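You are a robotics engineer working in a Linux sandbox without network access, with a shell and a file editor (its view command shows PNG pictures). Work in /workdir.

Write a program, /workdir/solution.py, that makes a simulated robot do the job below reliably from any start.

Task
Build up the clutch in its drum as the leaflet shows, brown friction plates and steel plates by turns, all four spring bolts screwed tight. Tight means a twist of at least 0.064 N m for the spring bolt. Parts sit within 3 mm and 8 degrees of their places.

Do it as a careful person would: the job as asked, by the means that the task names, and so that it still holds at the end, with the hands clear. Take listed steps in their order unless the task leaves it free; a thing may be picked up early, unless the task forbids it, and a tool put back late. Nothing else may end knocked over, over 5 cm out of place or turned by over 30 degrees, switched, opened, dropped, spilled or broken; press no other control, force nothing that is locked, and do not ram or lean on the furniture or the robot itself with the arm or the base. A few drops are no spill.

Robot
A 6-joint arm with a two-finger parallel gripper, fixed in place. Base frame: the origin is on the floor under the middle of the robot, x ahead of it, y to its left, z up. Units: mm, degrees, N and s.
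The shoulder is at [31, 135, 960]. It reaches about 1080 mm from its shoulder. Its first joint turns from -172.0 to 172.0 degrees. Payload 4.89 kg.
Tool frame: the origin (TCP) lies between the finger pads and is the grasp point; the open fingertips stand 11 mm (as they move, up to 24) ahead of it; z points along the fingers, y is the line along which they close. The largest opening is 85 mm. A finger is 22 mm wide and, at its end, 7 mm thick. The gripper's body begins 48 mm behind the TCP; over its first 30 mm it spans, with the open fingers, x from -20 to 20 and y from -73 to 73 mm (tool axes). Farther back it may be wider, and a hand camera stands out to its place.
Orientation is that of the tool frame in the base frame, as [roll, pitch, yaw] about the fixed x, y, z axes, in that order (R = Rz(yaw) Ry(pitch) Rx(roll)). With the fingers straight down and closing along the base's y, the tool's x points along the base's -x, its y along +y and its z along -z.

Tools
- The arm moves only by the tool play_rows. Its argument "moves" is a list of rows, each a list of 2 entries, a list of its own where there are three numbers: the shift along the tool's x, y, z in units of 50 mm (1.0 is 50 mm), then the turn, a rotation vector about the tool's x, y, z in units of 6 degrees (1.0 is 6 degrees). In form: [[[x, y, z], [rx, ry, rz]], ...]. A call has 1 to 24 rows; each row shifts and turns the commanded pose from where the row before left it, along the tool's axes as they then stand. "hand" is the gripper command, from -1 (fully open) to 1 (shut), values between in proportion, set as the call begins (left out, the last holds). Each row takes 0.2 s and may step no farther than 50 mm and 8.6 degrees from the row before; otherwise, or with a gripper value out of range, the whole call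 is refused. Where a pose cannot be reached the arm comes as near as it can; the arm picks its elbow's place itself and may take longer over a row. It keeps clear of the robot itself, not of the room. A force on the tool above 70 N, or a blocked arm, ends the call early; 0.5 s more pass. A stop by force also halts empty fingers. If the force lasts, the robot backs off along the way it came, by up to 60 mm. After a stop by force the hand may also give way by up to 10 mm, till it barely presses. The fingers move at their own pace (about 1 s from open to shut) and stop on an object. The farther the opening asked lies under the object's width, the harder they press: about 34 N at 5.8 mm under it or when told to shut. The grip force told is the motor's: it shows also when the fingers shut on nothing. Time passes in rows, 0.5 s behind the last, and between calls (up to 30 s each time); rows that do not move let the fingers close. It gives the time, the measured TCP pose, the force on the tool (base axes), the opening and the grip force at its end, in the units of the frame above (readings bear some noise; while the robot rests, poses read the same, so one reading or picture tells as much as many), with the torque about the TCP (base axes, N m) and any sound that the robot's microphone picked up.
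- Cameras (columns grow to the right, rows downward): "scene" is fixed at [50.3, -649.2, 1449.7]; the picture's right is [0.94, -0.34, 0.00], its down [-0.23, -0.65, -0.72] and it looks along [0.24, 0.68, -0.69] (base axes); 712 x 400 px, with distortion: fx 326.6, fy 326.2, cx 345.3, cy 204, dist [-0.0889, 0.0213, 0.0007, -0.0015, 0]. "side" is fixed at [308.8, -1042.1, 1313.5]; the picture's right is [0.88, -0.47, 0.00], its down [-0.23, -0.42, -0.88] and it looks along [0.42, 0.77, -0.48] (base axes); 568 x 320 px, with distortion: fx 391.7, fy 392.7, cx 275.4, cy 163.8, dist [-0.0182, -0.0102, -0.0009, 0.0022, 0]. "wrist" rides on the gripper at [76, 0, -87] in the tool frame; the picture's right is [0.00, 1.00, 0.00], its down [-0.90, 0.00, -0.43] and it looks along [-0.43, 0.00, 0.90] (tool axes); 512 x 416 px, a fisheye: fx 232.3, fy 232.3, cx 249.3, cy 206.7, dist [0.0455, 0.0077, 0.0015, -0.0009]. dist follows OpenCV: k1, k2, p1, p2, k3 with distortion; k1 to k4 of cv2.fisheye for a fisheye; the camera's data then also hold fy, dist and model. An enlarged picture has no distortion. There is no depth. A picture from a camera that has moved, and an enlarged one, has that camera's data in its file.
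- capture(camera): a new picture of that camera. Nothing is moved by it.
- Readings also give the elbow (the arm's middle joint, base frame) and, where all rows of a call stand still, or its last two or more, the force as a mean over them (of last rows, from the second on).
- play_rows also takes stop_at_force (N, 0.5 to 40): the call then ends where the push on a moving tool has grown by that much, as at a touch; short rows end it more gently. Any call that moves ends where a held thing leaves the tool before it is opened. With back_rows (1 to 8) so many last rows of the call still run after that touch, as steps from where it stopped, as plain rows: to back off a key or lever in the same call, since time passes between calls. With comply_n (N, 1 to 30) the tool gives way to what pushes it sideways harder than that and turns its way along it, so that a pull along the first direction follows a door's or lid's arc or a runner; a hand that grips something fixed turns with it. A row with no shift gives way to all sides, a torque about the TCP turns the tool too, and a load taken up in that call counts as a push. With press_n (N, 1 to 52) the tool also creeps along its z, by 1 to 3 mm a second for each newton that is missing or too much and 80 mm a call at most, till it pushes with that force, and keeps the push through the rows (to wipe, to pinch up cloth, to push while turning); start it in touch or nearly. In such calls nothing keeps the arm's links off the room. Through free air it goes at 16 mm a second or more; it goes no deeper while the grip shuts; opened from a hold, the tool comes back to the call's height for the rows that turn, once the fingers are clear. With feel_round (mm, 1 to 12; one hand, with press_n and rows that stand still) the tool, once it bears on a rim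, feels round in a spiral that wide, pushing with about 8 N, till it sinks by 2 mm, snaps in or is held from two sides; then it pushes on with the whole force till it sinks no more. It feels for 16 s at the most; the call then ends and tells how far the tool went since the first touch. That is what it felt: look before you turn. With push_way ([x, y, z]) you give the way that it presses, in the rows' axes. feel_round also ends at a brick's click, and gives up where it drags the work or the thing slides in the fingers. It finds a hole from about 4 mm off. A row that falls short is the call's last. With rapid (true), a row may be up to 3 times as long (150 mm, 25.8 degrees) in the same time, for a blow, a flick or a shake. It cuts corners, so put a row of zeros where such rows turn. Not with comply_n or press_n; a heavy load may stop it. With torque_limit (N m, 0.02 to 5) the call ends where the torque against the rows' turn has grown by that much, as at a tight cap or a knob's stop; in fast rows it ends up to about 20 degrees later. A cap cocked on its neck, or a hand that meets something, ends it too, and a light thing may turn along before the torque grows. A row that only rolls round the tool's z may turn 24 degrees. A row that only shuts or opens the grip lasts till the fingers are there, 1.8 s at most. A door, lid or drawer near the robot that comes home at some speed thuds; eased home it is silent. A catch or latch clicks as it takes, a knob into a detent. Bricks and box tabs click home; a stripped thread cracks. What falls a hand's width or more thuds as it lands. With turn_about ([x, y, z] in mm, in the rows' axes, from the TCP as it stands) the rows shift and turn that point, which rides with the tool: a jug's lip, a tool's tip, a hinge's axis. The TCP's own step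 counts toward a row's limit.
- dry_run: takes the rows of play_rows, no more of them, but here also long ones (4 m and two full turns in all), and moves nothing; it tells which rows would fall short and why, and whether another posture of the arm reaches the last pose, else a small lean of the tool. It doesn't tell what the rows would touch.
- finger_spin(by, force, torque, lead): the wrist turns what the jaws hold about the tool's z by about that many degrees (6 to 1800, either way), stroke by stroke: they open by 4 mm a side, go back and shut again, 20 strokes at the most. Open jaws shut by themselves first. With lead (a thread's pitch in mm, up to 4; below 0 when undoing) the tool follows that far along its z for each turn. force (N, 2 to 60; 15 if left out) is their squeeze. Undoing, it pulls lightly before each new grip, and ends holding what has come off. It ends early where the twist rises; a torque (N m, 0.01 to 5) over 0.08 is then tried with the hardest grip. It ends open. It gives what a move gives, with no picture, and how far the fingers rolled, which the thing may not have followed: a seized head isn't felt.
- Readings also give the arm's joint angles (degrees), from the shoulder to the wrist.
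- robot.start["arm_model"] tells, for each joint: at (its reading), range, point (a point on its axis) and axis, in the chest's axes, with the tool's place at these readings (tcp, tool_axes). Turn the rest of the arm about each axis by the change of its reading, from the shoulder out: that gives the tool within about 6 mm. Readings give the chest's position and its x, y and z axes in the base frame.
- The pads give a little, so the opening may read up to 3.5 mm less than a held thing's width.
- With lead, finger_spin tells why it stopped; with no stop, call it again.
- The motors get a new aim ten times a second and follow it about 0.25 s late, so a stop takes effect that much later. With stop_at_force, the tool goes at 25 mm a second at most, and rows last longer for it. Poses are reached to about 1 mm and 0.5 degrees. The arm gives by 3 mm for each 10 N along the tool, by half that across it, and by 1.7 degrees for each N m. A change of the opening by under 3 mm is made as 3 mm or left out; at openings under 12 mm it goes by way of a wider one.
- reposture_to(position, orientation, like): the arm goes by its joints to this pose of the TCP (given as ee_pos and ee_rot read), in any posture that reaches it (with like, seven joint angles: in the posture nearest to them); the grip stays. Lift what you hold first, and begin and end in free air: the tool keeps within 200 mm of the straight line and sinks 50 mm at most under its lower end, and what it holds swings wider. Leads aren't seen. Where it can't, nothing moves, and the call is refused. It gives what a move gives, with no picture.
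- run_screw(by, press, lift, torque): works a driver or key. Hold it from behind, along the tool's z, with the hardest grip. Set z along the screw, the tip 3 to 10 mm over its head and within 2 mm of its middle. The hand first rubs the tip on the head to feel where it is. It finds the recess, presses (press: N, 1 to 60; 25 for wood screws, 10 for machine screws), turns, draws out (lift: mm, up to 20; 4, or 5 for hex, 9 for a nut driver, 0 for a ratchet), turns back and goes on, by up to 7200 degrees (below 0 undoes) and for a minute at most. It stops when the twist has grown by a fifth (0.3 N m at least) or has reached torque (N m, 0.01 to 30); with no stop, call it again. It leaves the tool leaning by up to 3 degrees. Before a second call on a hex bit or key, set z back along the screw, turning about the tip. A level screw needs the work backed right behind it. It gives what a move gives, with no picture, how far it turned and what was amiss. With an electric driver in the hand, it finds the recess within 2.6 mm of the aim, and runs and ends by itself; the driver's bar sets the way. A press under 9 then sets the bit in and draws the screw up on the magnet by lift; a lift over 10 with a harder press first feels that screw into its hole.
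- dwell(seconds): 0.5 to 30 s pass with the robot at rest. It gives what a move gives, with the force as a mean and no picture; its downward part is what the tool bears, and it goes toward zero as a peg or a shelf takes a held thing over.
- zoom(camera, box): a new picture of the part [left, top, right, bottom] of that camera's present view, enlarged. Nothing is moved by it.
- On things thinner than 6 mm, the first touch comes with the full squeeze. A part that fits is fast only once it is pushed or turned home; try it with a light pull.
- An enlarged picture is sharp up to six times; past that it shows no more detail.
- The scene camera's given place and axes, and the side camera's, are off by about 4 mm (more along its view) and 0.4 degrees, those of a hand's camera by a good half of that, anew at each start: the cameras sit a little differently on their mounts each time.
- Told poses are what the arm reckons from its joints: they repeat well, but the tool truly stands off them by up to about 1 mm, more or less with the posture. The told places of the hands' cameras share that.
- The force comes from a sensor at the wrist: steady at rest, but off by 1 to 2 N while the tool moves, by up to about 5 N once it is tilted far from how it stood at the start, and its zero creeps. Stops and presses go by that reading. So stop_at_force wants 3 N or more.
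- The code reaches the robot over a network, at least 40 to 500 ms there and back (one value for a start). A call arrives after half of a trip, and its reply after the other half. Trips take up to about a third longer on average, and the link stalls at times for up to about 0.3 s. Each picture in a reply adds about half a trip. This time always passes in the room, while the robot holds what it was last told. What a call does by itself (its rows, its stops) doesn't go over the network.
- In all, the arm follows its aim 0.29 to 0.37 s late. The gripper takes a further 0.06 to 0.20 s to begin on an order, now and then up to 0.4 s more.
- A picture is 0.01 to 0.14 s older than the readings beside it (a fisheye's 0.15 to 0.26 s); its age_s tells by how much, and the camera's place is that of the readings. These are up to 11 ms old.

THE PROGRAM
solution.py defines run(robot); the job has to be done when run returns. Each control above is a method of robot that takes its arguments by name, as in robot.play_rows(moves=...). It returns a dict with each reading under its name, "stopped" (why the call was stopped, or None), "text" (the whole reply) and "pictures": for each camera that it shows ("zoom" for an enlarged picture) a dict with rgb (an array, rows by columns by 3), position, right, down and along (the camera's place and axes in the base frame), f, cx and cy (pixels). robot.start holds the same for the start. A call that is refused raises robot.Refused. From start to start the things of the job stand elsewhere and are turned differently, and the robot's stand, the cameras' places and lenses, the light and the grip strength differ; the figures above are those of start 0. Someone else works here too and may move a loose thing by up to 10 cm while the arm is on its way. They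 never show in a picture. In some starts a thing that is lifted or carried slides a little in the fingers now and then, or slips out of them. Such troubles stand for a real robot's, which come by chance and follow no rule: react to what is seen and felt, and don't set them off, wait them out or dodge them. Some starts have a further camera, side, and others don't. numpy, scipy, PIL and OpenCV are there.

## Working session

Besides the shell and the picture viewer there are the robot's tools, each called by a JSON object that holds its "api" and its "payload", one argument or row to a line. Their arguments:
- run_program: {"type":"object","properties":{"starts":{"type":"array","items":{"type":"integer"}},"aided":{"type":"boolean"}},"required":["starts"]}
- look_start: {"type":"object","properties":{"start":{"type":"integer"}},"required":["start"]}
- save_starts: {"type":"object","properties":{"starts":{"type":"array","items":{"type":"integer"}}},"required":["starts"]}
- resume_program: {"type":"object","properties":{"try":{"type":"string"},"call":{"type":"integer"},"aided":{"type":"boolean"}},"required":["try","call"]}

Start 0 reads:
time_s: 0.0
ee_pos: [394.7, 208.6, 1050.8]
ee_rot: [180.0, 0.0, 179.9]
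ft_force: [0.0, 0.0, 0.0]
ft_torque: [0.0, 0.0, 0.0]
opening: 85.2
grasp_force: 0.0
joint angles: [12.1, -15.5, 0.0, 116.8, 101.3, 90.0, 12.2]
elbow: [-52.0, -17.0, 1370.0]
chest position: [-0.2, 0.0, 960.2]
chest axes: [[1.0, 0.0, 0.0], [0.0, 1.0, 0.0], [0.0, 0.0, 1.0]]
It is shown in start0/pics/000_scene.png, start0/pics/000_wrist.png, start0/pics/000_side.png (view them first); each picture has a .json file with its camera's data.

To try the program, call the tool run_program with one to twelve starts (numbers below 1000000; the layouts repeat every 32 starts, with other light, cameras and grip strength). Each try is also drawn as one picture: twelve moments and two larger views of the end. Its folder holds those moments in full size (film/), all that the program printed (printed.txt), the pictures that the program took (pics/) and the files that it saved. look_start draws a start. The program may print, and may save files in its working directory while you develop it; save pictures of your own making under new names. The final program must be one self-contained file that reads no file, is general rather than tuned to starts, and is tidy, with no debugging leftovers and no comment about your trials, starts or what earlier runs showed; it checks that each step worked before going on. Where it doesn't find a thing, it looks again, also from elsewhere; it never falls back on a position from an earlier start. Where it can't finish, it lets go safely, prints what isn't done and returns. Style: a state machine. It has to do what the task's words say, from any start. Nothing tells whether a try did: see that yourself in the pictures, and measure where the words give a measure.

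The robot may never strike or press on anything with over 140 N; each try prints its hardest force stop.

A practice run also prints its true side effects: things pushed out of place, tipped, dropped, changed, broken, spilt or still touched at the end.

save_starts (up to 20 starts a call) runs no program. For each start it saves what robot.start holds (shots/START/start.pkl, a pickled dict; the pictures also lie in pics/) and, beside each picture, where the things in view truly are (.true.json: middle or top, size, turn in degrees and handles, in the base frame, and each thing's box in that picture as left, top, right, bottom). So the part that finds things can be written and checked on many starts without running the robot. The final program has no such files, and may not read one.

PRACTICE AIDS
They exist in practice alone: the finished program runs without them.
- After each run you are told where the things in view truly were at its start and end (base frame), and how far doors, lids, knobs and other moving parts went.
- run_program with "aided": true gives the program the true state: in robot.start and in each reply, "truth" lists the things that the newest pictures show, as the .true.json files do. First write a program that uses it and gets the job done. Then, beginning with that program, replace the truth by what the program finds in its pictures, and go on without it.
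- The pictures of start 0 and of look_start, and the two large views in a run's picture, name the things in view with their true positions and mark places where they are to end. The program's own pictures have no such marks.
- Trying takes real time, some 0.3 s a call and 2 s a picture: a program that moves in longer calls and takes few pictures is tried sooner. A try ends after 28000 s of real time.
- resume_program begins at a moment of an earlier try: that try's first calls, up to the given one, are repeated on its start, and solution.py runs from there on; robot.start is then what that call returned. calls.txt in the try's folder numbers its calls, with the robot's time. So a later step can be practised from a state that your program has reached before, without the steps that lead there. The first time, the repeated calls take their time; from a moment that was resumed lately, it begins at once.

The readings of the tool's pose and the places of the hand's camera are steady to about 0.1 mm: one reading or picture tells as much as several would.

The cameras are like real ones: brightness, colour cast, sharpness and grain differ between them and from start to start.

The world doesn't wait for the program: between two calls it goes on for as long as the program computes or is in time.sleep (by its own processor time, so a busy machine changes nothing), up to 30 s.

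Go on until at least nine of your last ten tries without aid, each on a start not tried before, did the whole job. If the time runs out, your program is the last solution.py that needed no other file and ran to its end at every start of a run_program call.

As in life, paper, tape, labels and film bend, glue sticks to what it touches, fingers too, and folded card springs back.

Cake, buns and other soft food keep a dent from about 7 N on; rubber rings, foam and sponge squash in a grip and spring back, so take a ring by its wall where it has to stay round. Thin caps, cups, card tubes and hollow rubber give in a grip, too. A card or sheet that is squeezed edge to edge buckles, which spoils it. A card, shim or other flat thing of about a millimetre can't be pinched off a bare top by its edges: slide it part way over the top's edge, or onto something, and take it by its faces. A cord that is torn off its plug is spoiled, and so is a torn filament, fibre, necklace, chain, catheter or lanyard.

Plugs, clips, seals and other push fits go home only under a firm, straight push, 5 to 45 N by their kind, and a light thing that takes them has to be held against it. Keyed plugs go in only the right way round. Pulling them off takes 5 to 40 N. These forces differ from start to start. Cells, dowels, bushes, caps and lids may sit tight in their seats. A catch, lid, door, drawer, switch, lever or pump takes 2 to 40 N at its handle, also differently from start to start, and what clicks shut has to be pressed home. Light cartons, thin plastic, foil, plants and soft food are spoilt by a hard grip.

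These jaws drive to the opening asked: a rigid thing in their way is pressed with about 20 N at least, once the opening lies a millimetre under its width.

```bash
cd /workdir && ls -laR . | head -50 && cat start0/pics/*.json && nproc && free -g && python3 -c "import cv2, numpy, scipy; print(cv2.__version__, numpy.__version__, scipy.__version__)"
```

```text
.:
total 16
drwxr-xr-x  4 agent agent 4096 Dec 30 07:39 .
drwxr-xr-x 22 root  root  4096 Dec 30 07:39 ..
drwxr-xr-x  2 agent agent 4096 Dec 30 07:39 pics
drwxr-xr-x  3 agent agent 4096 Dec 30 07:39 start0

./pics:
total 8
drwxr-xr-x 2 agent agent 4096 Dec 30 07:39 .
drwxr-xr-x 4 agent agent 4096 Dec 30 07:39 ..

./start0:
total 12
drwxr-xr-x 3 agent agent 4096 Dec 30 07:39 .
drwxr-xr-x 4 agent agent 4096 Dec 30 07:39 ..
drwxr-xr-x 2 agent agent 4096 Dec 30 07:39 pics

./start0/pics:
total 1136
drwxr-xr-x 2 agent agent   4096 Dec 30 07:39 .
drwxr-xr-x 3 agent agent   4096 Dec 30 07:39 ..
-rw-r--r-- 1 agent agent    275 Jan  1  1970 000_scene.json
-rw-r--r-- 1 agent agent 470318 Jan  1  1970 000_scene.png
-rw-r--r-- 1 agent agent    277 Jan  1  1970 000_side.json
-rw-r--r-- 1 agent agent 309977 Jan  1  1970 000_side.png
-rw-r--r-- 1 agent agent    269 Jan  1  1970 000_wrist.json
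-rw-r--r-- 1 agent agent 357652 Jan  1  1970 000_wrist.png
{"position": [50.3, -649.2, 1449.7], "right": [0.9411, -0.3382, 0.0], "down": [-0.2332, -0.6489, -0.7243], "along": [0.2449, 0.6816, -0.6895], "f": 326.6, "cx": 345.3, "cy": 204.0, "fy": 326.2, "dist": [-0.0889, 0.0213, 0.0007, -0.0015, 0], "model": "radial", "age_s": 0.035}{"position": [308.8, -1042.1, 1313.5], "right": [0.8802, -0.4746, 0.0], "down": [-0.2279, -0.4226, -0.8772], "along": [0.4163, 0.7721, -0.4802], "f": 391.7, "cx": 275.4, "cy": 163.8, "fy": 392.7, "dist": [-0.0182, -0.0102, -0.0009, 0.0022, 0], "model": "radial", "age_s": 0.05}{"position": [319.2, 209.5, 1137.3], "right": [0.001, 1.0, -0.0007], "down": [0.9027, -0.0007, 0.4303], "along": [0.4303, -0.001, -0.9027], "f": 232.3, "cx": 249.3, "cy": 206.7, "fy": 232.3, "dist": [0.0455, 0.0077, 0.0015, -0.0009], "model": "fisheye", "age_s": 0.206}2
               total        used        free      shared  buff/cache   available
Mem:               3           0           3           0           0           3
Swap:              0           0           0
4.12.0 2.3.5 1.16.1
```

View /workdir/start0/pics/000_scene.png

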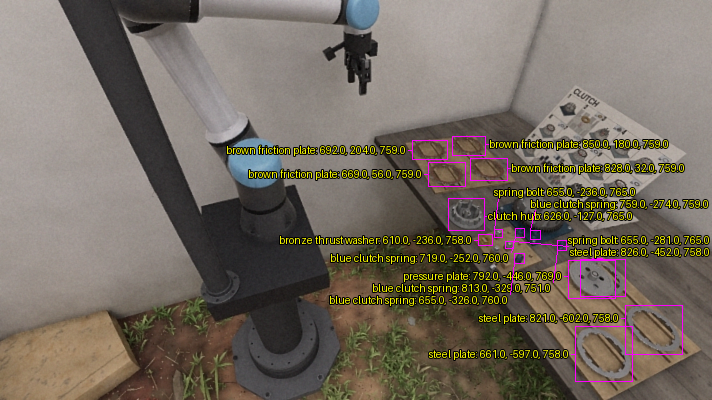

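View /workdir/start0/pics/000_wrist.png

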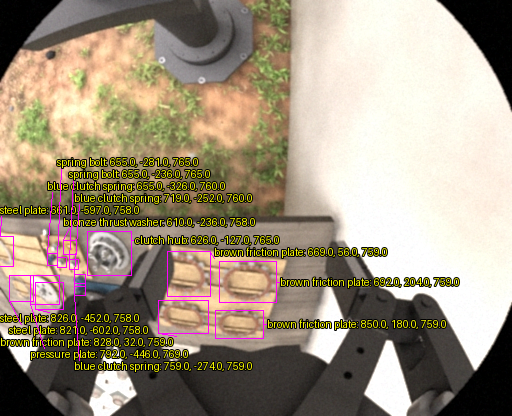

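View /workdir/start0/pics/000_side.png

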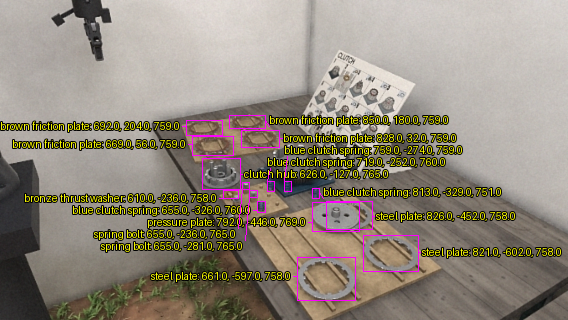

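{"api": "save_starts", "payload": {
  "starts": [0,1,2,3,4,5,6,7,8,9,10,11,12,13,14,15]
}}

```text
shots/0: start.pkl, pics/000_scene.true.json, pics/000_wrist.true.json, pics/000_side.true.json
shots/1: start.pkl, pics/000_scene.true.json, pics/000_wrist.true.json, pics/000_side.true.json
shots/2: start.pkl, pics/000_scene.true.json, pics/000_wrist.true.json, pics/000_side.true.json
shots/3: start.pkl, pics/000_scene.true.json, pics/000_wrist.true.json, pics/000_side.true.json
shots/4: start.pkl, pics/000_scene.true.json, pics/000_wrist.true.json, pics/000_side.true.json
shots/5: start.pkl, pics/000_scene.true.json, pics/000_wrist.true.json, pics/000_side.true.json
shots/6: start.pkl, pics/000_scene.true.json, pics/000_wrist.true.json, pics/000_side.true.json
shots/7: start.pkl, pics/000_scene.true.json, pics/000_wrist.true.json, pics/000_side.true.json
shots/8: start.pkl, pics/000_scene.true.json, pics/000_wrist.true.json, pics/000_side.true.json
shots/9: start.pkl, pics/000_scene.true.json, pics/000_wrist.true.json, pics/000_side.true.json
shots/10: start.pkl, pics/000_scene.true.json, pics/000_wrist.true.json, pics/000_side.true.json
shots/11: start.pkl, pics/000_scene.true.json, pics/000_wrist.true.json, pics/000_side.true.json
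shots/12: start.pkl, pics/000_scene.true.json, pics/000_wrist.true.json, pics/000_side.true.json
shots/13: start.pkl, pics/000_scene.true.json, pics/000_wrist.true.json, pics/000_side.true.json
shots/14: start.pkl, pics/000_scene.true.json, pics/000_wrist.true.json, pics/000_side.true.json
shots/15: start.pkl, pics/000_scene.true.json, pics/000_wrist.true.json, pics/000_side.true.json
```

```bash
cd /workdir && ls -R shots | head -40; cat shots/0/pics/*scene*.true.json 2>/dev/null || find shots/0 -type f
```

```text
shots:
0
1
10
11
12
13
14
15
2
3
4
5
6
7
8
9

shots/0:
pics
start.pkl

shots/0/pics:
000_scene.json
000_scene.png
000_scene.true.json
000_side.json
000_side.png
000_side.true.json
000_wrist.json
000_wrist.png
000_wrist.true.json

shots/1:
pics
start.pkl

shots/1/pics:
000_scene.json
000_scene.png
{"time_s": 0.0, "things": [{"name": "bronze thrust washer", "centre": [610.0, -236.0, 758.0], "size": [38.0, 38.0, 2.0], "yaw": -90.0, "tilt": 0, "foot_top_z": [757.0, 759.0], "box": [478, 234, 492, 245]}, {"name": "clutch hub", "centre": [626.0, -127.0, 765.0], "size": [110.0, 110.0, 51.0], "yaw": -94.0, "tilt": 0, "foot_top_z": [740.0, 791.0], "box": [448, 198, 484, 230]}, {"name": "brown friction plate", "centre": [692.0, 204.0, 759.0], "size": [127.0, 127.0, 4.0], "yaw": -98.0, "tilt": 0, "foot_top_z": [757.0, 760.0], "box": [412, 140, 447, 159]}, {"name": "steel plate", "centre": [826.0, -452.0, 758.0], "size": [110.0, 110.0, 2.0], "yaw": -85.0, "tilt": 0, "foot_top_z": [757.0, 759.0], "box": [580, 259, 625, 296]}, {"name": "brown friction plate", "centre": [669.0, 56.0, 759.0], "size": [127.0, 127.0, 4.0], "yaw": -88.0, "tilt": 0, "foot_top_z": [757.0, 760.0], "box": [428, 162, 465, 186]}, {"name": "steel plate", "centre": [821.0, -602.0, 758.0], "size": [110.0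, 110.0, 2.0], "yaw": -71.0, "tilt": 0, "foot_top_z": [757.0, 759.0], "box": [625, 305, 682, 354]}, {"name": "brown friction plate", "centre": [850.0, 180.0, 759.0], "size": [127.0, 127.0, 4.0], "yaw": -78.0, "tilt": 0, "foot_top_z": [757.0, 760.0], "box": [452, 136, 485, 155]}, {"name": "steel plate", "centre": [661.0, -597.0, 758.0], "size": [110.0, 110.0, 2.0], "yaw": -57.0, "tilt": 0, "foot_top_z": [757.0, 759.0], "box": [575, 326, 632, 381]}, {"name": "brown friction plate", "centre": [828.0, 32.0, 759.0], "size": [127.0, 127.0, 4.0], "yaw": -68.0, "tilt": 0, "foot_top_z": [757.0, 760.0], "box": [470, 158, 507, 180]}, {"name": "pressure plate", "centre": [792.0, -446.0, 769.0], "size": [110.0, 110.0, 21.0], "yaw": 18.0, "tilt": 0, "foot_top_z": [759.0, 780.0], "box": [568, 260, 615, 298]}, {"name": "blue clutch spring", "centre": [719.0, -252.0, 760.0], "size": [19.0, 19.0, 22.0], "yaw": 173.0, "tilt": 0, "foot_top_z": [749.0, 771.0], "box": [515, 228, 524, 237]}, {"name": "blue clutch spring", "centre": [759.0, -274.0, 759.0], "size": [19.0, 19.0, 22.0], "yaw": 72.0, "tilt": 0, "foot_top_z": [748.0, 770.0], "box": [530, 230, 540, 239]}, {"name": "blue clutch spring", "centre": [813.0, -329.0, 751.0], "size": [19.0, 19.0, 22.0], "yaw": 178.0, "tilt": 0, "foot_top_z": [740.0, 762.0], "box": [557, 240, 566, 250]}, {"name": "blue clutch spring", "centre": [655.0, -326.0, 760.0], "size": [19.0, 19.0, 22.0], "yaw": -90.0, "tilt": 0, "foot_top_z": [749.0, 771.0], "box": [514, 253, 524, 263]}, {"name": "spring bolt", "centre": [655.0, -236.0, 765.0], "size": [21.0, 21.0, 24.0], "yaw": -90.0, "tilt": 0, "foot_top_z": [753.0, 777.0], "box": [494, 229, 502, 237]}, {"name": "spring bolt", "centre": [655.0, -281.0, 765.0], "size": [21.0, 21.0, 24.0], "yaw": -90.0, "tilt": 0, "foot_top_z":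 [753.0, 777.0], "box": [505, 241, 513, 248]}]}
```

```bash
cd /workdir && cat > solution.py <<'EOF'
import numpy as np
from PIL import Image
def run(robot):
    s = robot.start
    for k,v in s.items():
        if k!='pictures': print(k, v)
    r = robot.zoom(camera='side', box=[300,40,430,180])
    print(r['text'])
    r = robot.zoom(camera='scene', box=[510,80,700,240])
    r = robot.zoom(camera='side', box=[200,150,340,230])
    r = robot.zoom(camera='side', box=[280,190,440,310])
    r = robot.zoom(camera='side', box=[180,105,290,165])
    r = robot.zoom(camera='scene', box=[440,185,580,275])
EOF
python3 - <<'EOF'
import pickle, json
for i in range(16):
    s=pickle.load(open(f'/workdir/shots/{i}/start.pkl','rb'))
    print(i, s['ee_pos'], s['ee_rot'], list(s['pictures'].keys()), s.get('chest_position'))
print(s.keys())
for k,v in s.items():
    if k!='pictures': print(k, v)
EOF
```

```text
0 [394.7, 208.6, 1050.8] [180.0, 0.0, 179.9] ['scene', 'wrist', 'side'] None
1 [447.2, 257.8, 1046.7] [-180.0, 0.1, 179.9] ['scene', 'wrist', 'side'] None
2 [520.1, 209.9, 1009.6] [180.0, 0.1, 179.9] ['scene', 'wrist', 'side'] None
3 [428.2, -141.0, 1111.2] [-179.9, 0.0, -180.0] ['scene', 'wrist', 'side'] None
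4 [233.5, -571.8, 1075.7] [180.0, 0.0, -180.0] ['scene', 'wrist', 'side'] None
5 [635.6, 52.3, 1011.8] [-180.0, 0.0, 180.0] ['scene', 'wrist', 'side'] None
6 [525.4, 195.0, 1029.1] [-180.0, 0.0, -180.0] ['scene', 'wrist', 'side'] None
7 [540.7, -12.7, 1065.8] [180.0, 0.0, -180.0] ['scene', 'wrist', 'side'] None
8 [489.4, 93.9, 1098.4] [-180.0, 0.0, -180.0] ['scene', 'wrist', 'side'] None
9 [558.9, -48.9, 1045.4] [179.9, 0.1, 180.0] ['scene', 'wrist', 'side'] None
10 [515.1, -278.8, 1078.7] [180.0, 0.0, 180.0] ['scene', 'wrist', 'side'] None
11 [490.2, -100.2, 1026.3] [179.9, 0.0, -179.9] ['scene', 'wrist', 'side'] None
12 [394.8, -445.7, 1047.5] [-180.0, 0.0, 180.0] ['scene', 'wrist', 'side'] None
13 [556.8, -29.7, 1059.8] [-180.0, 0.0, -180.0] ['scene', 'wrist', 'side'] None
14 [401.6, -338.0, 1085.8] [-180.0, 0.0, 180.0] ['scene', 'wrist', 'side'] None
15 [301.7, -358.8, 1027.9] [-180.0, 0.0, -180.0] ['scene', 'wrist', 'side'] None
dict_keys(['stopped', 'text', 'time_s', 'ee_pos', 'ee_rot', 'ft_force', 'ft_torque', 'opening', 'grasp_force', 'joint angles', 'elbow', 'chest position', 'chest axes', 'pictures', 'arm_model'])
stopped None
text time_s: 0.0
ee_pos: [301.7, -358.8, 1027.9]
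ee_rot: [-180.0, 0.0, -180.0]
ft_force: [0.0, 0.0, 0.0]
ft_torque: [0.0, 0.0, 0.0]
opening: 85.0
grasp_force: 0.0
joint angles: [-74.1, -8.8, 0.0, 115.1, 106.4, 90.0, -74.0]
elbow: [48.9, 64.1, 1380.1]
chest position: [-0.0, 0.0, 960.1]
chest axes: [[1.0, -0.0002, 0.0], [0.0002, 1.0, 0.0], [0.0, 0.0, 1.0]]
time_s 0.0
ee_pos [301.7, -358.8, 1027.9]
ee_rot [-180.0, 0.0, -180.0]
ft_force [0.0, 0.0, 0.0]
ft_torque [0.0, 0.0, 0.0]
opening 85.0
grasp_force 0.0
joint angles [-74.1, -8.8, 0.0, 115.1, 106.4, 90.0, -74.0]
elbow [48.9, 64.1, 1380.1]
chest position [-0.0, 0.0, 960.1]
chest axes [[1.0, -0.0002, 0.0], [0.0002, 1.0, 0.0], [0.0, 0.0, 1.0]]
arm_model {'at': [-74.07, -8.79, 0.0, 115.11, 106.36, 90.01, -74.03], 'range': [[-170.0, 170.0], [-95.0, 112.0], [0.0, 0.0], [2.0, 164.0], [-66.0, 273.0], [-170.0, 170.0], [-175.0, 175.0]], 'point': [[60.0, 0.0, 0.0], [192.7, 37.9, 0.0], [192.7, 37.9, 0.0], [48.9, 64.4, 420.0], [152.1, -297.4, 309.9], [274.3, -262.5, 309.9], [301.7, -358.8, 210.0]], 'axis': [[0.0, 0.0, 1.0], [0.9616, 0.2744, 0.0], [0.0, 0.0, 0.0], [0.9616, 0.2744, 0.0], [-0.9616, -0.2744, 0.0], [-0.2744, 0.9616, -0.0008], [0.0001, -0.0008, -1.0]], 'slides': [False, False, False, False, False, False, False], 'tcp': [301.7, -358.9, 67.9], 'tool_axes': [[-1.0, 0.0007, -0.0001], [0.0007, 1.0, -0.0008], [0.0001, -0.0008, -1.0]]}
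```

{"api": "run_program", "payload": {
  "starts": [0],
  "aided": true
}}

```text
start 0: the program ran to its end; ended at 2 s after 6 calls; force stops 0; side effects: none; picture: runs/002_start0/film.png
truly, at the start (base frame, mm): bronze thrust washer middle [610.0, -236.0, 758.0], turned -90.0 degrees; clutch hub middle [626.0, -127.0, 765.0], turned -94.0 degrees; brown friction plate middle [692.0, 204.0, 759.0], turned -98.0 degrees; steel plate middle [826.0, -452.0, 758.0], turned -85.0 degrees; brown friction plate middle [669.0, 56.0, 759.0], turned -88.0 degrees; steel plate middle [821.0, -602.0, 758.0], turned -71.0 degrees; brown friction plate middle [850.0, 180.0, 759.0], turned -78.0 degrees; steel plate middle [661.0, -597.0, 758.0], turned -57.0 degrees; brown friction plate middle [828.0, 32.0, 759.0], turned -68.0 degrees; pressure plate middle [792.0, -446.0, 769.0], turned 18.0 degrees; blue clutch spring middle [719.0, -252.0, 760.0], turned 173.0 degrees; blue clutch spring middle [759.0, -274.0, 759.0], turned 72.0 degrees; blue clutch spring middle [813.0, -329.0, 751.0], turned 178.0 degrees; blue clutch spring middle [655.0, -326.0, 760.0], turned -90.0 degrees; spring bolt middle [655.0, -236.0, 765.0], turned -90.0 degrees; spring bolt middle [655.0, -281.0, 765.0], turned -90.0 degrees
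truly, at the end (base frame, mm): bronze thrust washer middle [610.0, -236.0, 758.0], turned -90.0 degrees; clutch hub middle [626.0, -127.0, 765.0], turned -94.0 degrees; brown friction plate middle [692.0, 204.0, 759.0], turned -98.0 degrees; steel plate middle [826.0, -452.0, 758.0], turned -85.0 degrees; brown friction plate middle [669.0, 56.0, 759.0], turned -88.0 degrees; steel plate middle [821.0, -602.0, 758.0], turned -71.0 degrees; brown friction plate middle [850.0, 180.0, 759.0], turned -78.0 degrees; steel plate middle [661.0, -597.0, 758.0], turned -57.0 degrees; brown friction plate middle [828.0, 32.0, 759.0], turned -68.0 degrees; pressure plate middle [792.0, -446.0, 769.0], turned 18.0 degrees; blue clutch spring middle [719.0, -252.0, 760.0], turned 173.0 degrees; blue clutch spring middle [759.0, -274.0, 759.0], turned 72.0 degrees; blue clutch spring middle [813.0, -329.0, 751.0], turned 178.0 degrees; blue clutch spring middle [655.0, -326.0, 760.0], turned -90.0 degrees; spring bolt middle [655.0, -236.0, 765.0], turned -90.0 degrees; spring bolt middle [655.0, -281.0, 765.0], turned -90.0 degrees
e': 'brown friction plate', 'centre': [669.0, 56.0, 759.0], 'size': [127.0, 127.0, 4.0], 'yaw': -88.0, 'tilt': 0, 'foot_top_z': [757.0, 760.0]}, {'name': 'steel plate', 'centre': [821.0, -602.0, 758.0], 'size': [110.0, 110.0, 2.0], 'yaw': -71.0, 'tilt': 0, 'foot_top_z': [757.0, 759.0]}, {'name': 'brown friction plate', 'centre': [850.0, 180.0, 759.0], 'size': [127.0, 127.0, 4.0], 'yaw': -78.0, 'tilt': 0, 'foot_top_z': [757.0, 760.0]}, {'name': 'steel plate', 'centre': [661.0, -597.0, 758.0], 'size': [110.0, 110.0, 2.0], 'yaw': -57.0, 'tilt': 0, 'foot_top_z': [757.0, 759.0]}, {'name': 'brown friction plate', 'centre': [828.0, 32.0, 759.0], 'size': [127.0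, 127.0, 4.0], 'yaw': -68.0, 'tilt': 0, 'foot_top_z': [757.0, 760.0]}, {'name': 'pressure plate', 'centre': [792.0, -446.0, 769.0], 'size': [110.0, 110.0, 21.0], 'yaw': 18.0, 'tilt': 0, 'foot_top_z': [759.0, 780.0]}, {'name': 'blue clutch spring', 'centre': [719.0, -252.0, 760.0], 'size': [19.0, 19.0, 22.0], 'yaw': 173.0, 'tilt': 0, 'foot_top_z': [749.0, 771.0]}, {'name': 'blue clutch spring', 'centre': [759.0, -274.0, 759.0], 'size': [19.0, 19.0, 22.0], 'yaw': 72.0, 'tilt': 0, 'foot_top_z': [748.0, 770.0]}, {'name': 'blue clutch spring', 'centre': [813.0, -329.0, 751.0], 'size': [19.0, 19.0, 22.0], 'yaw': 178.0, 'tilt': 0, 'foot_top_z': [740.0, 762.0]}, {'name': 'blue clutch spring', 'centre': [655.0, -326.0, 760.0], 'size': [19.0, 19.0, 22.0], 'yaw': -90.0, 'tilt': 0, 'foot_top_z': [749.0, 771.0]}, {'name': 'spring bolt', 'centre': [655.0, -236.0, 765.0], 'size': [21.0, 21.0, 24.0], 'yaw': -90.0, 'tilt': 0, 'foot_top_z': [753.0, 777.0]}, {'name': 'spring bolt', 'centre': [655.0, -281.0, 765.0], 'size': [21.0, 21.0, 24.0], 'yaw': -90.0, 'tilt': 0, 'foot_top_z': [753.0, 777.0]}]
arm_model {'at': [12.09, -15.49, 0.0, 116.8, 101.34, 90.05, 12.18], 'range': [[-170.0, 170.0], [-95.0, 112.0], [0.0, 0.0], [2.0, 164.0], [-66.0, 273.0], [-170.0, 170.0], [-175.0, 175.0]], 'point': [[60.0, 0.0, 0.0], [31.1, 134.9, 0.0], [31.1, 134.9, 0.0], [-52.5, -16.9, 409.6], [323.4, 63.6, 332.7], [296.8, 187.8, 332.7], [394.6, 208.6, 232.7]], 'axis': [[0.0, 0.0, 1.0], [-0.2095, 0.9778, 0.0], [0.0, 0.0, 0.0], [-0.2095, 0.9778, 0.0], [0.2095, -0.9778, 0.0], [-0.9778, -0.2095, -0.0005], [0.0007, -0.0007, -1.0]], 'slides': [False, False, False, False, False, False, False], 'tcp': [394.7, 208.5, 90.7], 'tool_axes': [[-1.0, 0.0016, -0.0007], [0.0016, 1.0, -0.0007], [0.0007, -0.0007, -1.0]]}
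2.28 times; it has an f, cx and cy of its own
```

```bash
cd /workdir && ls -R runs/002_start0; cat runs/002_start0/calls.txt; python3 -c "
from PIL import Image
import glob
for f in sorted(glob.glob('runs/002_start0/pics/*.png')): print(f, Image.open(f).size)"
```

```text
runs/002_start0:
calls.txt
film
film.png
pics
printed.txt
solution.py

runs/002_start0/film:
00_0s.png
01_0s.png
02_0s.png
03_0s.png
04_0s.png
05_0s.png
06_2s.png
07_2s.png
08_2s.png
09_2s.png
10_2s.png
11_2s.png

runs/002_start0/pics:
000_scene.json
000_scene.png
000_side.json
000_side.png
000_wrist.json
000_wrist.png
001_zoom.json
001_zoom.png
002_zoom.json
002_zoom.png
003_zoom.json
003_zoom.png
004_zoom.json
004_zoom.png
005_zoom.json
005_zoom.png
006_zoom.json
006_zoom.png
1 0.1 s zoom
2 0.4 s zoom
3 0.6 s zoom
4 0.9 s zoom
5 1.2 s zoom
6 1.4 s zoom
runs/002_start0/pics/000_scene.png (712, 400)
runs/002_start0/pics/000_side.png (568, 320)
runs/002_start0/pics/000_wrist.png (512, 416)
runs/002_start0/pics/001_zoom.png (568, 319)
runs/002_start0/pics/002_zoom.png (712, 398)
runs/002_start0/pics/003_zoom.png (568, 319)
runs/002_start0/pics/004_zoom.png (568, 319)
runs/002_start0/pics/005_zoom.png (568, 319)
runs/002_start0/pics/006_zoom.png (712, 398)
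```

View /workdir/runs/002_start0/film.png

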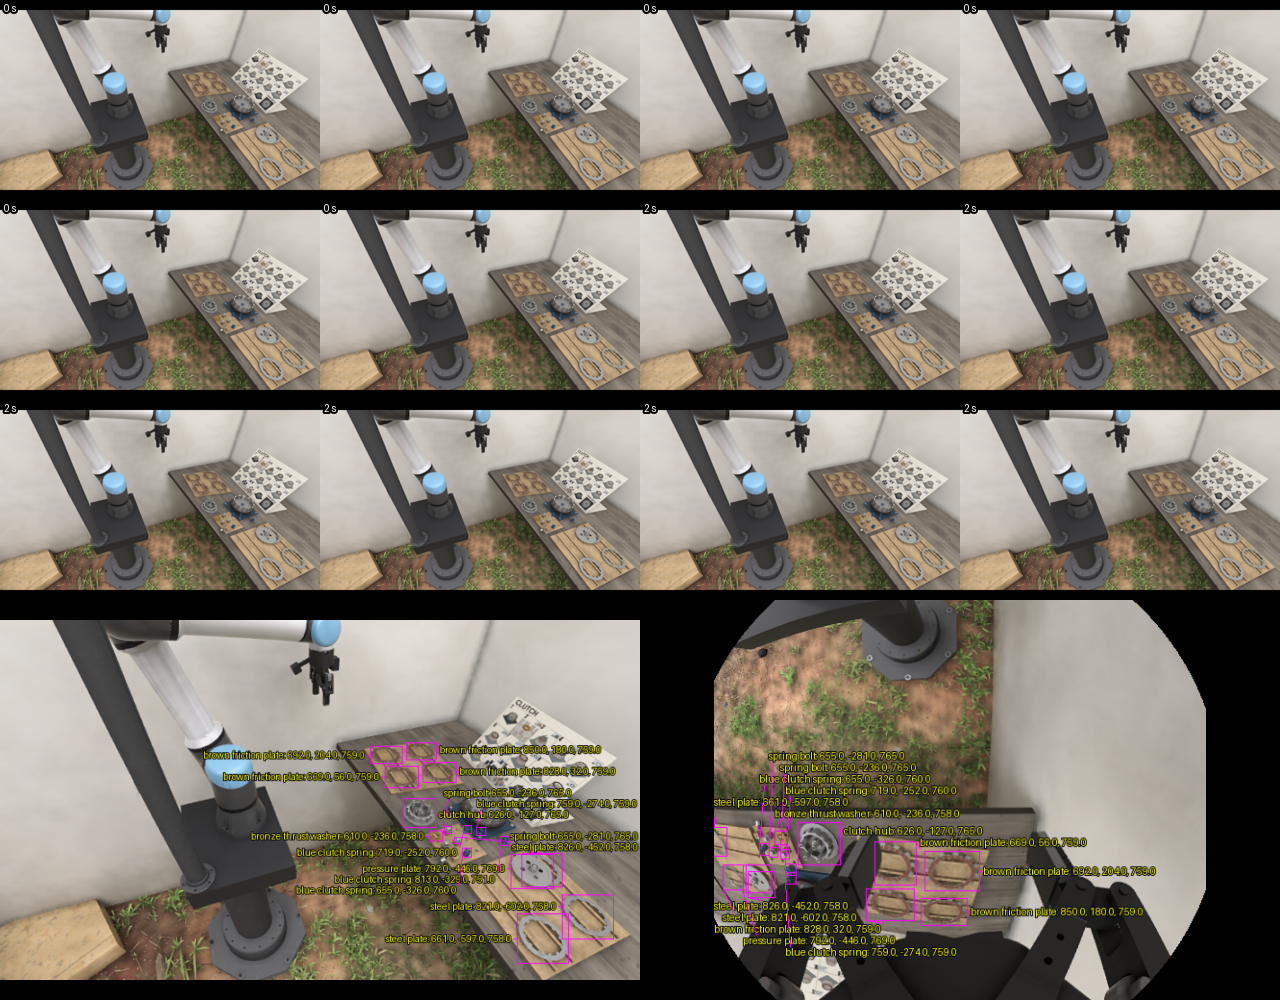

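View /workdir/runs/002_start0/pics/001_zoom.png

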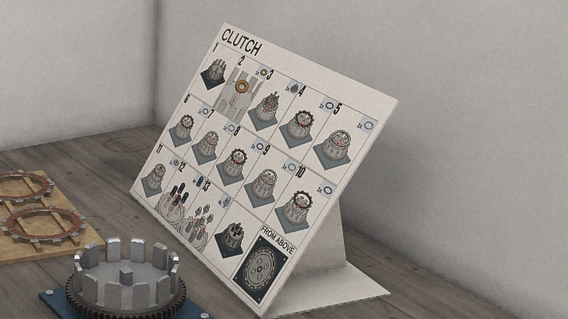

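View /workdir/runs/002_start0/pics/002_zoom.png

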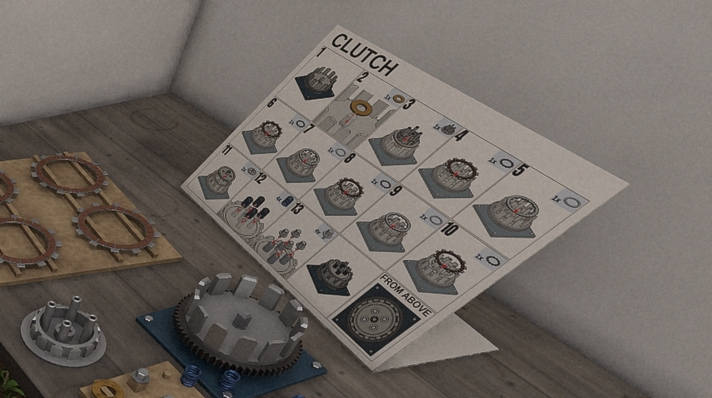

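View /workdir/runs/002_start0/pics/003_zoom.png

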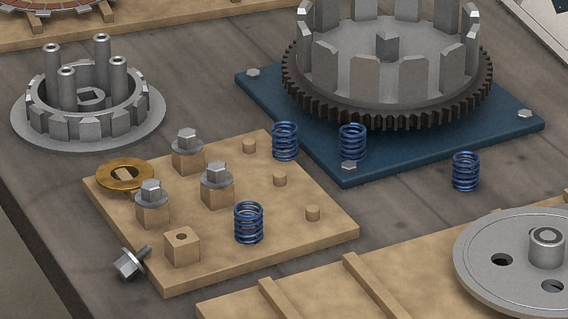

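View /workdir/runs/002_start0/pics/004_zoom.png

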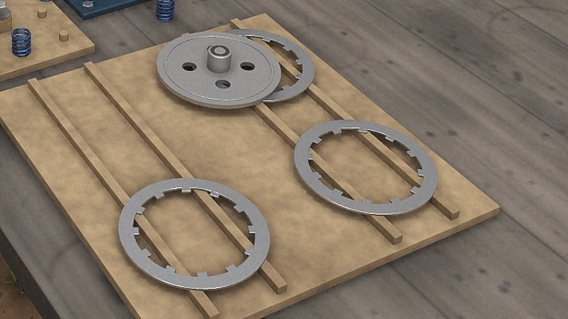

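View /workdir/runs/002_start0/pics/006_zoom.png

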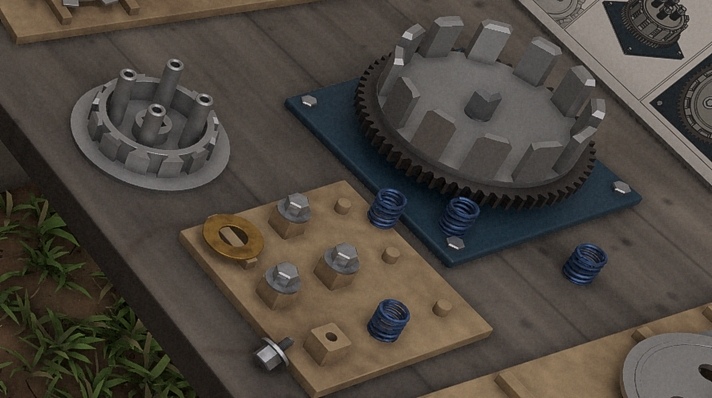

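```bash
cd /workdir && python3 - <<'EOF'
import json,glob
for i in range(16):
    print('--- start',i)
    seen={}
    for f in glob.glob(f'shots/{i}/pics/*.true.json'):
        for t in json.load(open(f))['things']:
            seen[(t['name'],tuple(t['centre']))]=t
    for k,t in sorted(seen.items()):
        print('  ',t['name'][:22].ljust(22),t['centre'],t['size'],t['yaw'],t['tilt'],t['foot_top_z'], [x for x in t if x not in ('name','centre','size','yaw','tilt','foot_top_z','box')]) if i<4 else None
    print(len(seen))
EOF
python3 - <<'EOF'
from PIL import Image
W=Image.new('RGB',(568*3,320*4))
for i in range(12):
    W.paste(Image.open(f'/workdir/shots/{i}/pics/000_side.png'),((i%3)*568,(i//3)*320))
W.save('/workdir/pics/sides.png')
EOF
```

```text
--- start 0
   blue clutch spring     [655.0, -326.0, 760.0] [19.0, 19.0, 22.0] -90.0 0 [749.0, 771.0] []
   blue clutch spring     [719.0, -252.0, 760.0] [19.0, 19.0, 22.0] 173.0 0 [749.0, 771.0] []
   blue clutch spring     [759.0, -274.0, 759.0] [19.0, 19.0, 22.0] 72.0 0 [748.0, 770.0] []
   blue clutch spring     [813.0, -329.0, 751.0] [19.0, 19.0, 22.0] 178.0 0 [740.0, 762.0] []
   bronze thrust washer   [610.0, -236.0, 758.0] [38.0, 38.0, 2.0] -90.0 0 [757.0, 759.0] []
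   brown friction plate   [669.0, 56.0, 759.0] [127.0, 127.0, 4.0] -88.0 0 [757.0, 760.0] []
   brown friction plate   [692.0, 204.0, 759.0] [127.0, 127.0, 4.0] -98.0 0 [757.0, 760.0] []
   brown friction plate   [828.0, 32.0, 759.0] [127.0, 127.0, 4.0] -68.0 0 [757.0, 760.0] []
   brown friction plate   [850.0, 180.0, 759.0] [127.0, 127.0, 4.0] -78.0 0 [757.0, 760.0] []
   clutch hub             [626.0, -127.0, 765.0] [110.0, 110.0, 51.0] -94.0 0 [740.0, 791.0] []
   pressure plate         [792.0, -446.0, 769.0] [110.0, 110.0, 21.0] 18.0 0 [759.0, 780.0] []
   spring bolt            [655.0, -281.0, 765.0] [21.0, 21.0, 24.0] -90.0 0 [753.0, 777.0] []
   spring bolt            [655.0, -236.0, 765.0] [21.0, 21.0, 24.0] -90.0 0 [753.0, 777.0] []
   steel plate            [661.0, -597.0, 758.0] [110.0, 110.0, 2.0] -57.0 0 [757.0, 759.0] []
   steel plate            [821.0, -602.0, 758.0] [110.0, 110.0, 2.0] -71.0 0 [757.0, 759.0] []
   steel plate            [826.0, -452.0, 758.0] [110.0, 110.0, 2.0] -85.0 0 [757.0, 759.0] []
16
--- start 1
   blue clutch spring     [655.0, -326.0, 760.0] [19.0, 19.0, 22.0] -90.0 0 [749.0, 771.0] []
   blue clutch spring     [731.0, -279.0, 755.0] [19.0, 19.0, 22.0] 88.0 57 [740.0, 769.0] []
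   blue clutch spring     [754.0, -318.0, 751.0] [19.0, 19.0, 22.0] 46.0 0 [740.0, 762.0] []
   blue clutch spring     [777.0, -134.0, 759.0] [19.0, 19.0, 22.0] 126.0 0 [748.0, 770.0] []
   bronze thrust washer   [610.0, -236.0, 758.0] [38.0, 38.0, 2.0] -90.0 0 [757.0, 759.0] []
   brown friction plate   [674.0, 188.0, 759.0] [127.0, 127.0, 4.0] -79.0 0 [757.0, 760.0] []
   brown friction plate   [703.0, 41.0, 759.0] [127.0, 127.0, 4.0] -69.0 0 [757.0, 760.0] []
   brown friction plate   [831.0, 219.0, 759.0] [127.0, 127.0, 4.0] -59.0 0 [757.0, 760.0] []
   brown friction plate   [860.0, 72.0, 759.0] [127.0, 127.0, 4.0] -49.0 0 [757.0, 760.0] []
   clutch hub             [602.0, -144.0, 765.0] [110.0, 110.0, 51.0] 179.0 0 [740.0, 791.0] []
   pressure plate         [687.0, -502.0, 767.0] [110.0, 110.0, 21.0] 6.0 0 [757.0, 778.0] []
   spring bolt            [655.0, -281.0, 765.0] [21.0, 21.0, 24.0] -90.0 0 [753.0, 777.0] []
   spring bolt            [689.0, -205.0, 752.0] [21.0, 21.0, 24.0] -180.0 0 [740.0, 764.0] []
   steel plate            [714.0, -646.0, 758.0] [110.0, 110.0, 2.0] -38.0 0 [757.0, 759.0] []
   steel plate            [822.0, -456.0, 758.0] [110.0, 110.0, 2.0] -66.0 0 [757.0, 759.0] []
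   steel plate            [867.0, -599.0, 758.0] [110.0, 110.0, 2.0] -52.0 0 [757.0, 759.0] []
16
--- start 2
   blue clutch spring     [651.0, -206.0, 760.0] [19.0, 19.0, 22.0] -85.0 0 [749.0, 771.0] []
   blue clutch spring     [688.0, -113.0, 760.0] [19.0, 19.0, 22.0] -85.0 0 [749.0, 771.0] []
   blue clutch spring     [741.0, -133.0, 759.0] [19.0, 19.0, 22.0] 139.0 0 [748.0, 770.0] []
   blue clutch spring     [822.0, -173.0, 749.0] [19.0, 19.0, 22.0] 10.0 90 [736.0, 761.0] []
   bronze thrust washer   [599.0, -120.0, 758.0] [38.0, 38.0, 2.0] -85.0 0 [757.0, 759.0] []
   brown friction plate   [684.0, 341.0, 759.0] [127.0, 127.0, 4.0] -88.0 0 [757.0, 760.0] []
   brown friction plate   [689.0, 191.0, 759.0] [127.0, 127.0, 4.0] -78.0 0 [757.0, 760.0] []
   brown friction plate   [844.0, 346.0, 759.0] [127.0, 127.0, 4.0] -68.0 0 [757.0, 760.0] []
   brown friction plate   [849.0, 196.0, 759.0] [127.0, 127.0, 4.0] -58.0 0 [757.0, 760.0] []
   clutch hub             [653.0, 6.0, 765.0] [110.0, 110.0, 51.0] -80.0 0 [740.0, 791.0] []
   pressure plate         [768.0, -328.0, 767.0] [110.0, 110.0, 21.0] 148.0 8 [746.0, 788.0] []
   spring bolt            [644.0, -116.0, 765.0] [21.0, 21.0, 24.0] -85.0 0 [753.0, 777.0] []
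   spring bolt            [647.0, -161.0, 765.0] [21.0, 21.0, 24.0] -85.0 0 [753.0, 777.0] []
   steel plate            [688.0, -463.0, 758.0] [110.0, 110.0, 2.0] -50.0 0 [757.0, 759.0] []
   steel plate            [835.0, -300.0, 758.0] [110.0, 110.0, 2.0] -78.0 0 [757.0, 759.0] []
   steel plate            [848.0, -449.0, 758.0] [110.0, 110.0, 2.0] -64.0 0 [757.0, 759.0] []
16
--- start 3
   blue clutch spring     [661.0, -156.0, 760.0] [19.0, 19.0, 22.0] -54.0 0 [749.0, 771.0] []
   blue clutch spring     [747.0, -132.0, 760.0] [19.0, 19.0, 22.0] -89.0 0 [749.0, 771.0] []
   blue clutch spring     [769.0, -4.0, 749.0] [19.0, 19.0, 22.0] 87.0 90 [736.0, 761.0] []
   blue clutch spring     [866.0, -182.0, 751.0] [19.0, 19.0, 22.0] 119.0 0 [740.0, 762.0] []
   bronze thrust washer   [656.0, -89.0, 758.0] [38.0, 38.0, 2.0] -89.0 0 [757.0, 759.0] []
   brown friction plate   [735.0, 207.0, 759.0] [127.0, 127.0, 4.0] -83.0 0 [757.0, 760.0] []
   brown friction plate   [743.0, 357.0, 759.0] [127.0, 127.0, 4.0] -93.0 0 [757.0, 760.0] []
   brown friction plate   [895.0, 199.0, 759.0] [127.0, 127.0, 4.0] -63.0 0 [757.0, 760.0] []
   brown friction plate   [903.0, 349.0, 759.0] [127.0, 127.0, 4.0] -73.0 0 [757.0, 760.0] []
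   clutch hub             [700.0, 13.0, 765.0] [110.0, 110.0, 51.0] -90.0 0 [740.0, 791.0] []
   pressure plate         [790.0, -333.0, 767.0] [110.0, 110.0, 21.0] -154.0 7 [749.0, 784.0] []
   spring bolt            [702.0, -133.0, 765.0] [21.0, 21.0, 24.0] -89.0 0 [753.0, 777.0] []
   spring bolt            [728.0, -73.0, 761.0] [21.0, 21.0, 24.0] -169.0 0 [749.0, 773.0] []
   steel plate            [720.0, -474.0, 758.0] [110.0, 110.0, 2.0] -48.0 0 [757.0, 759.0] []
   steel plate            [861.0, -306.0, 758.0] [110.0, 110.0, 2.0] -76.0 0 [757.0, 760.0] []
   steel plate            [879.0, -455.0, 758.0] [110.0, 110.0, 2.0] -62.0 0 [757.0, 759.0] []
16
--- start 4
16
--- start 5
16
--- start 6
16
--- start 7
16
--- start 8
16
--- start 9
16
--- start 10
16
--- start 11
16
--- start 12
16
--- start 13
16
--- start 14
16
--- start 15
16
```

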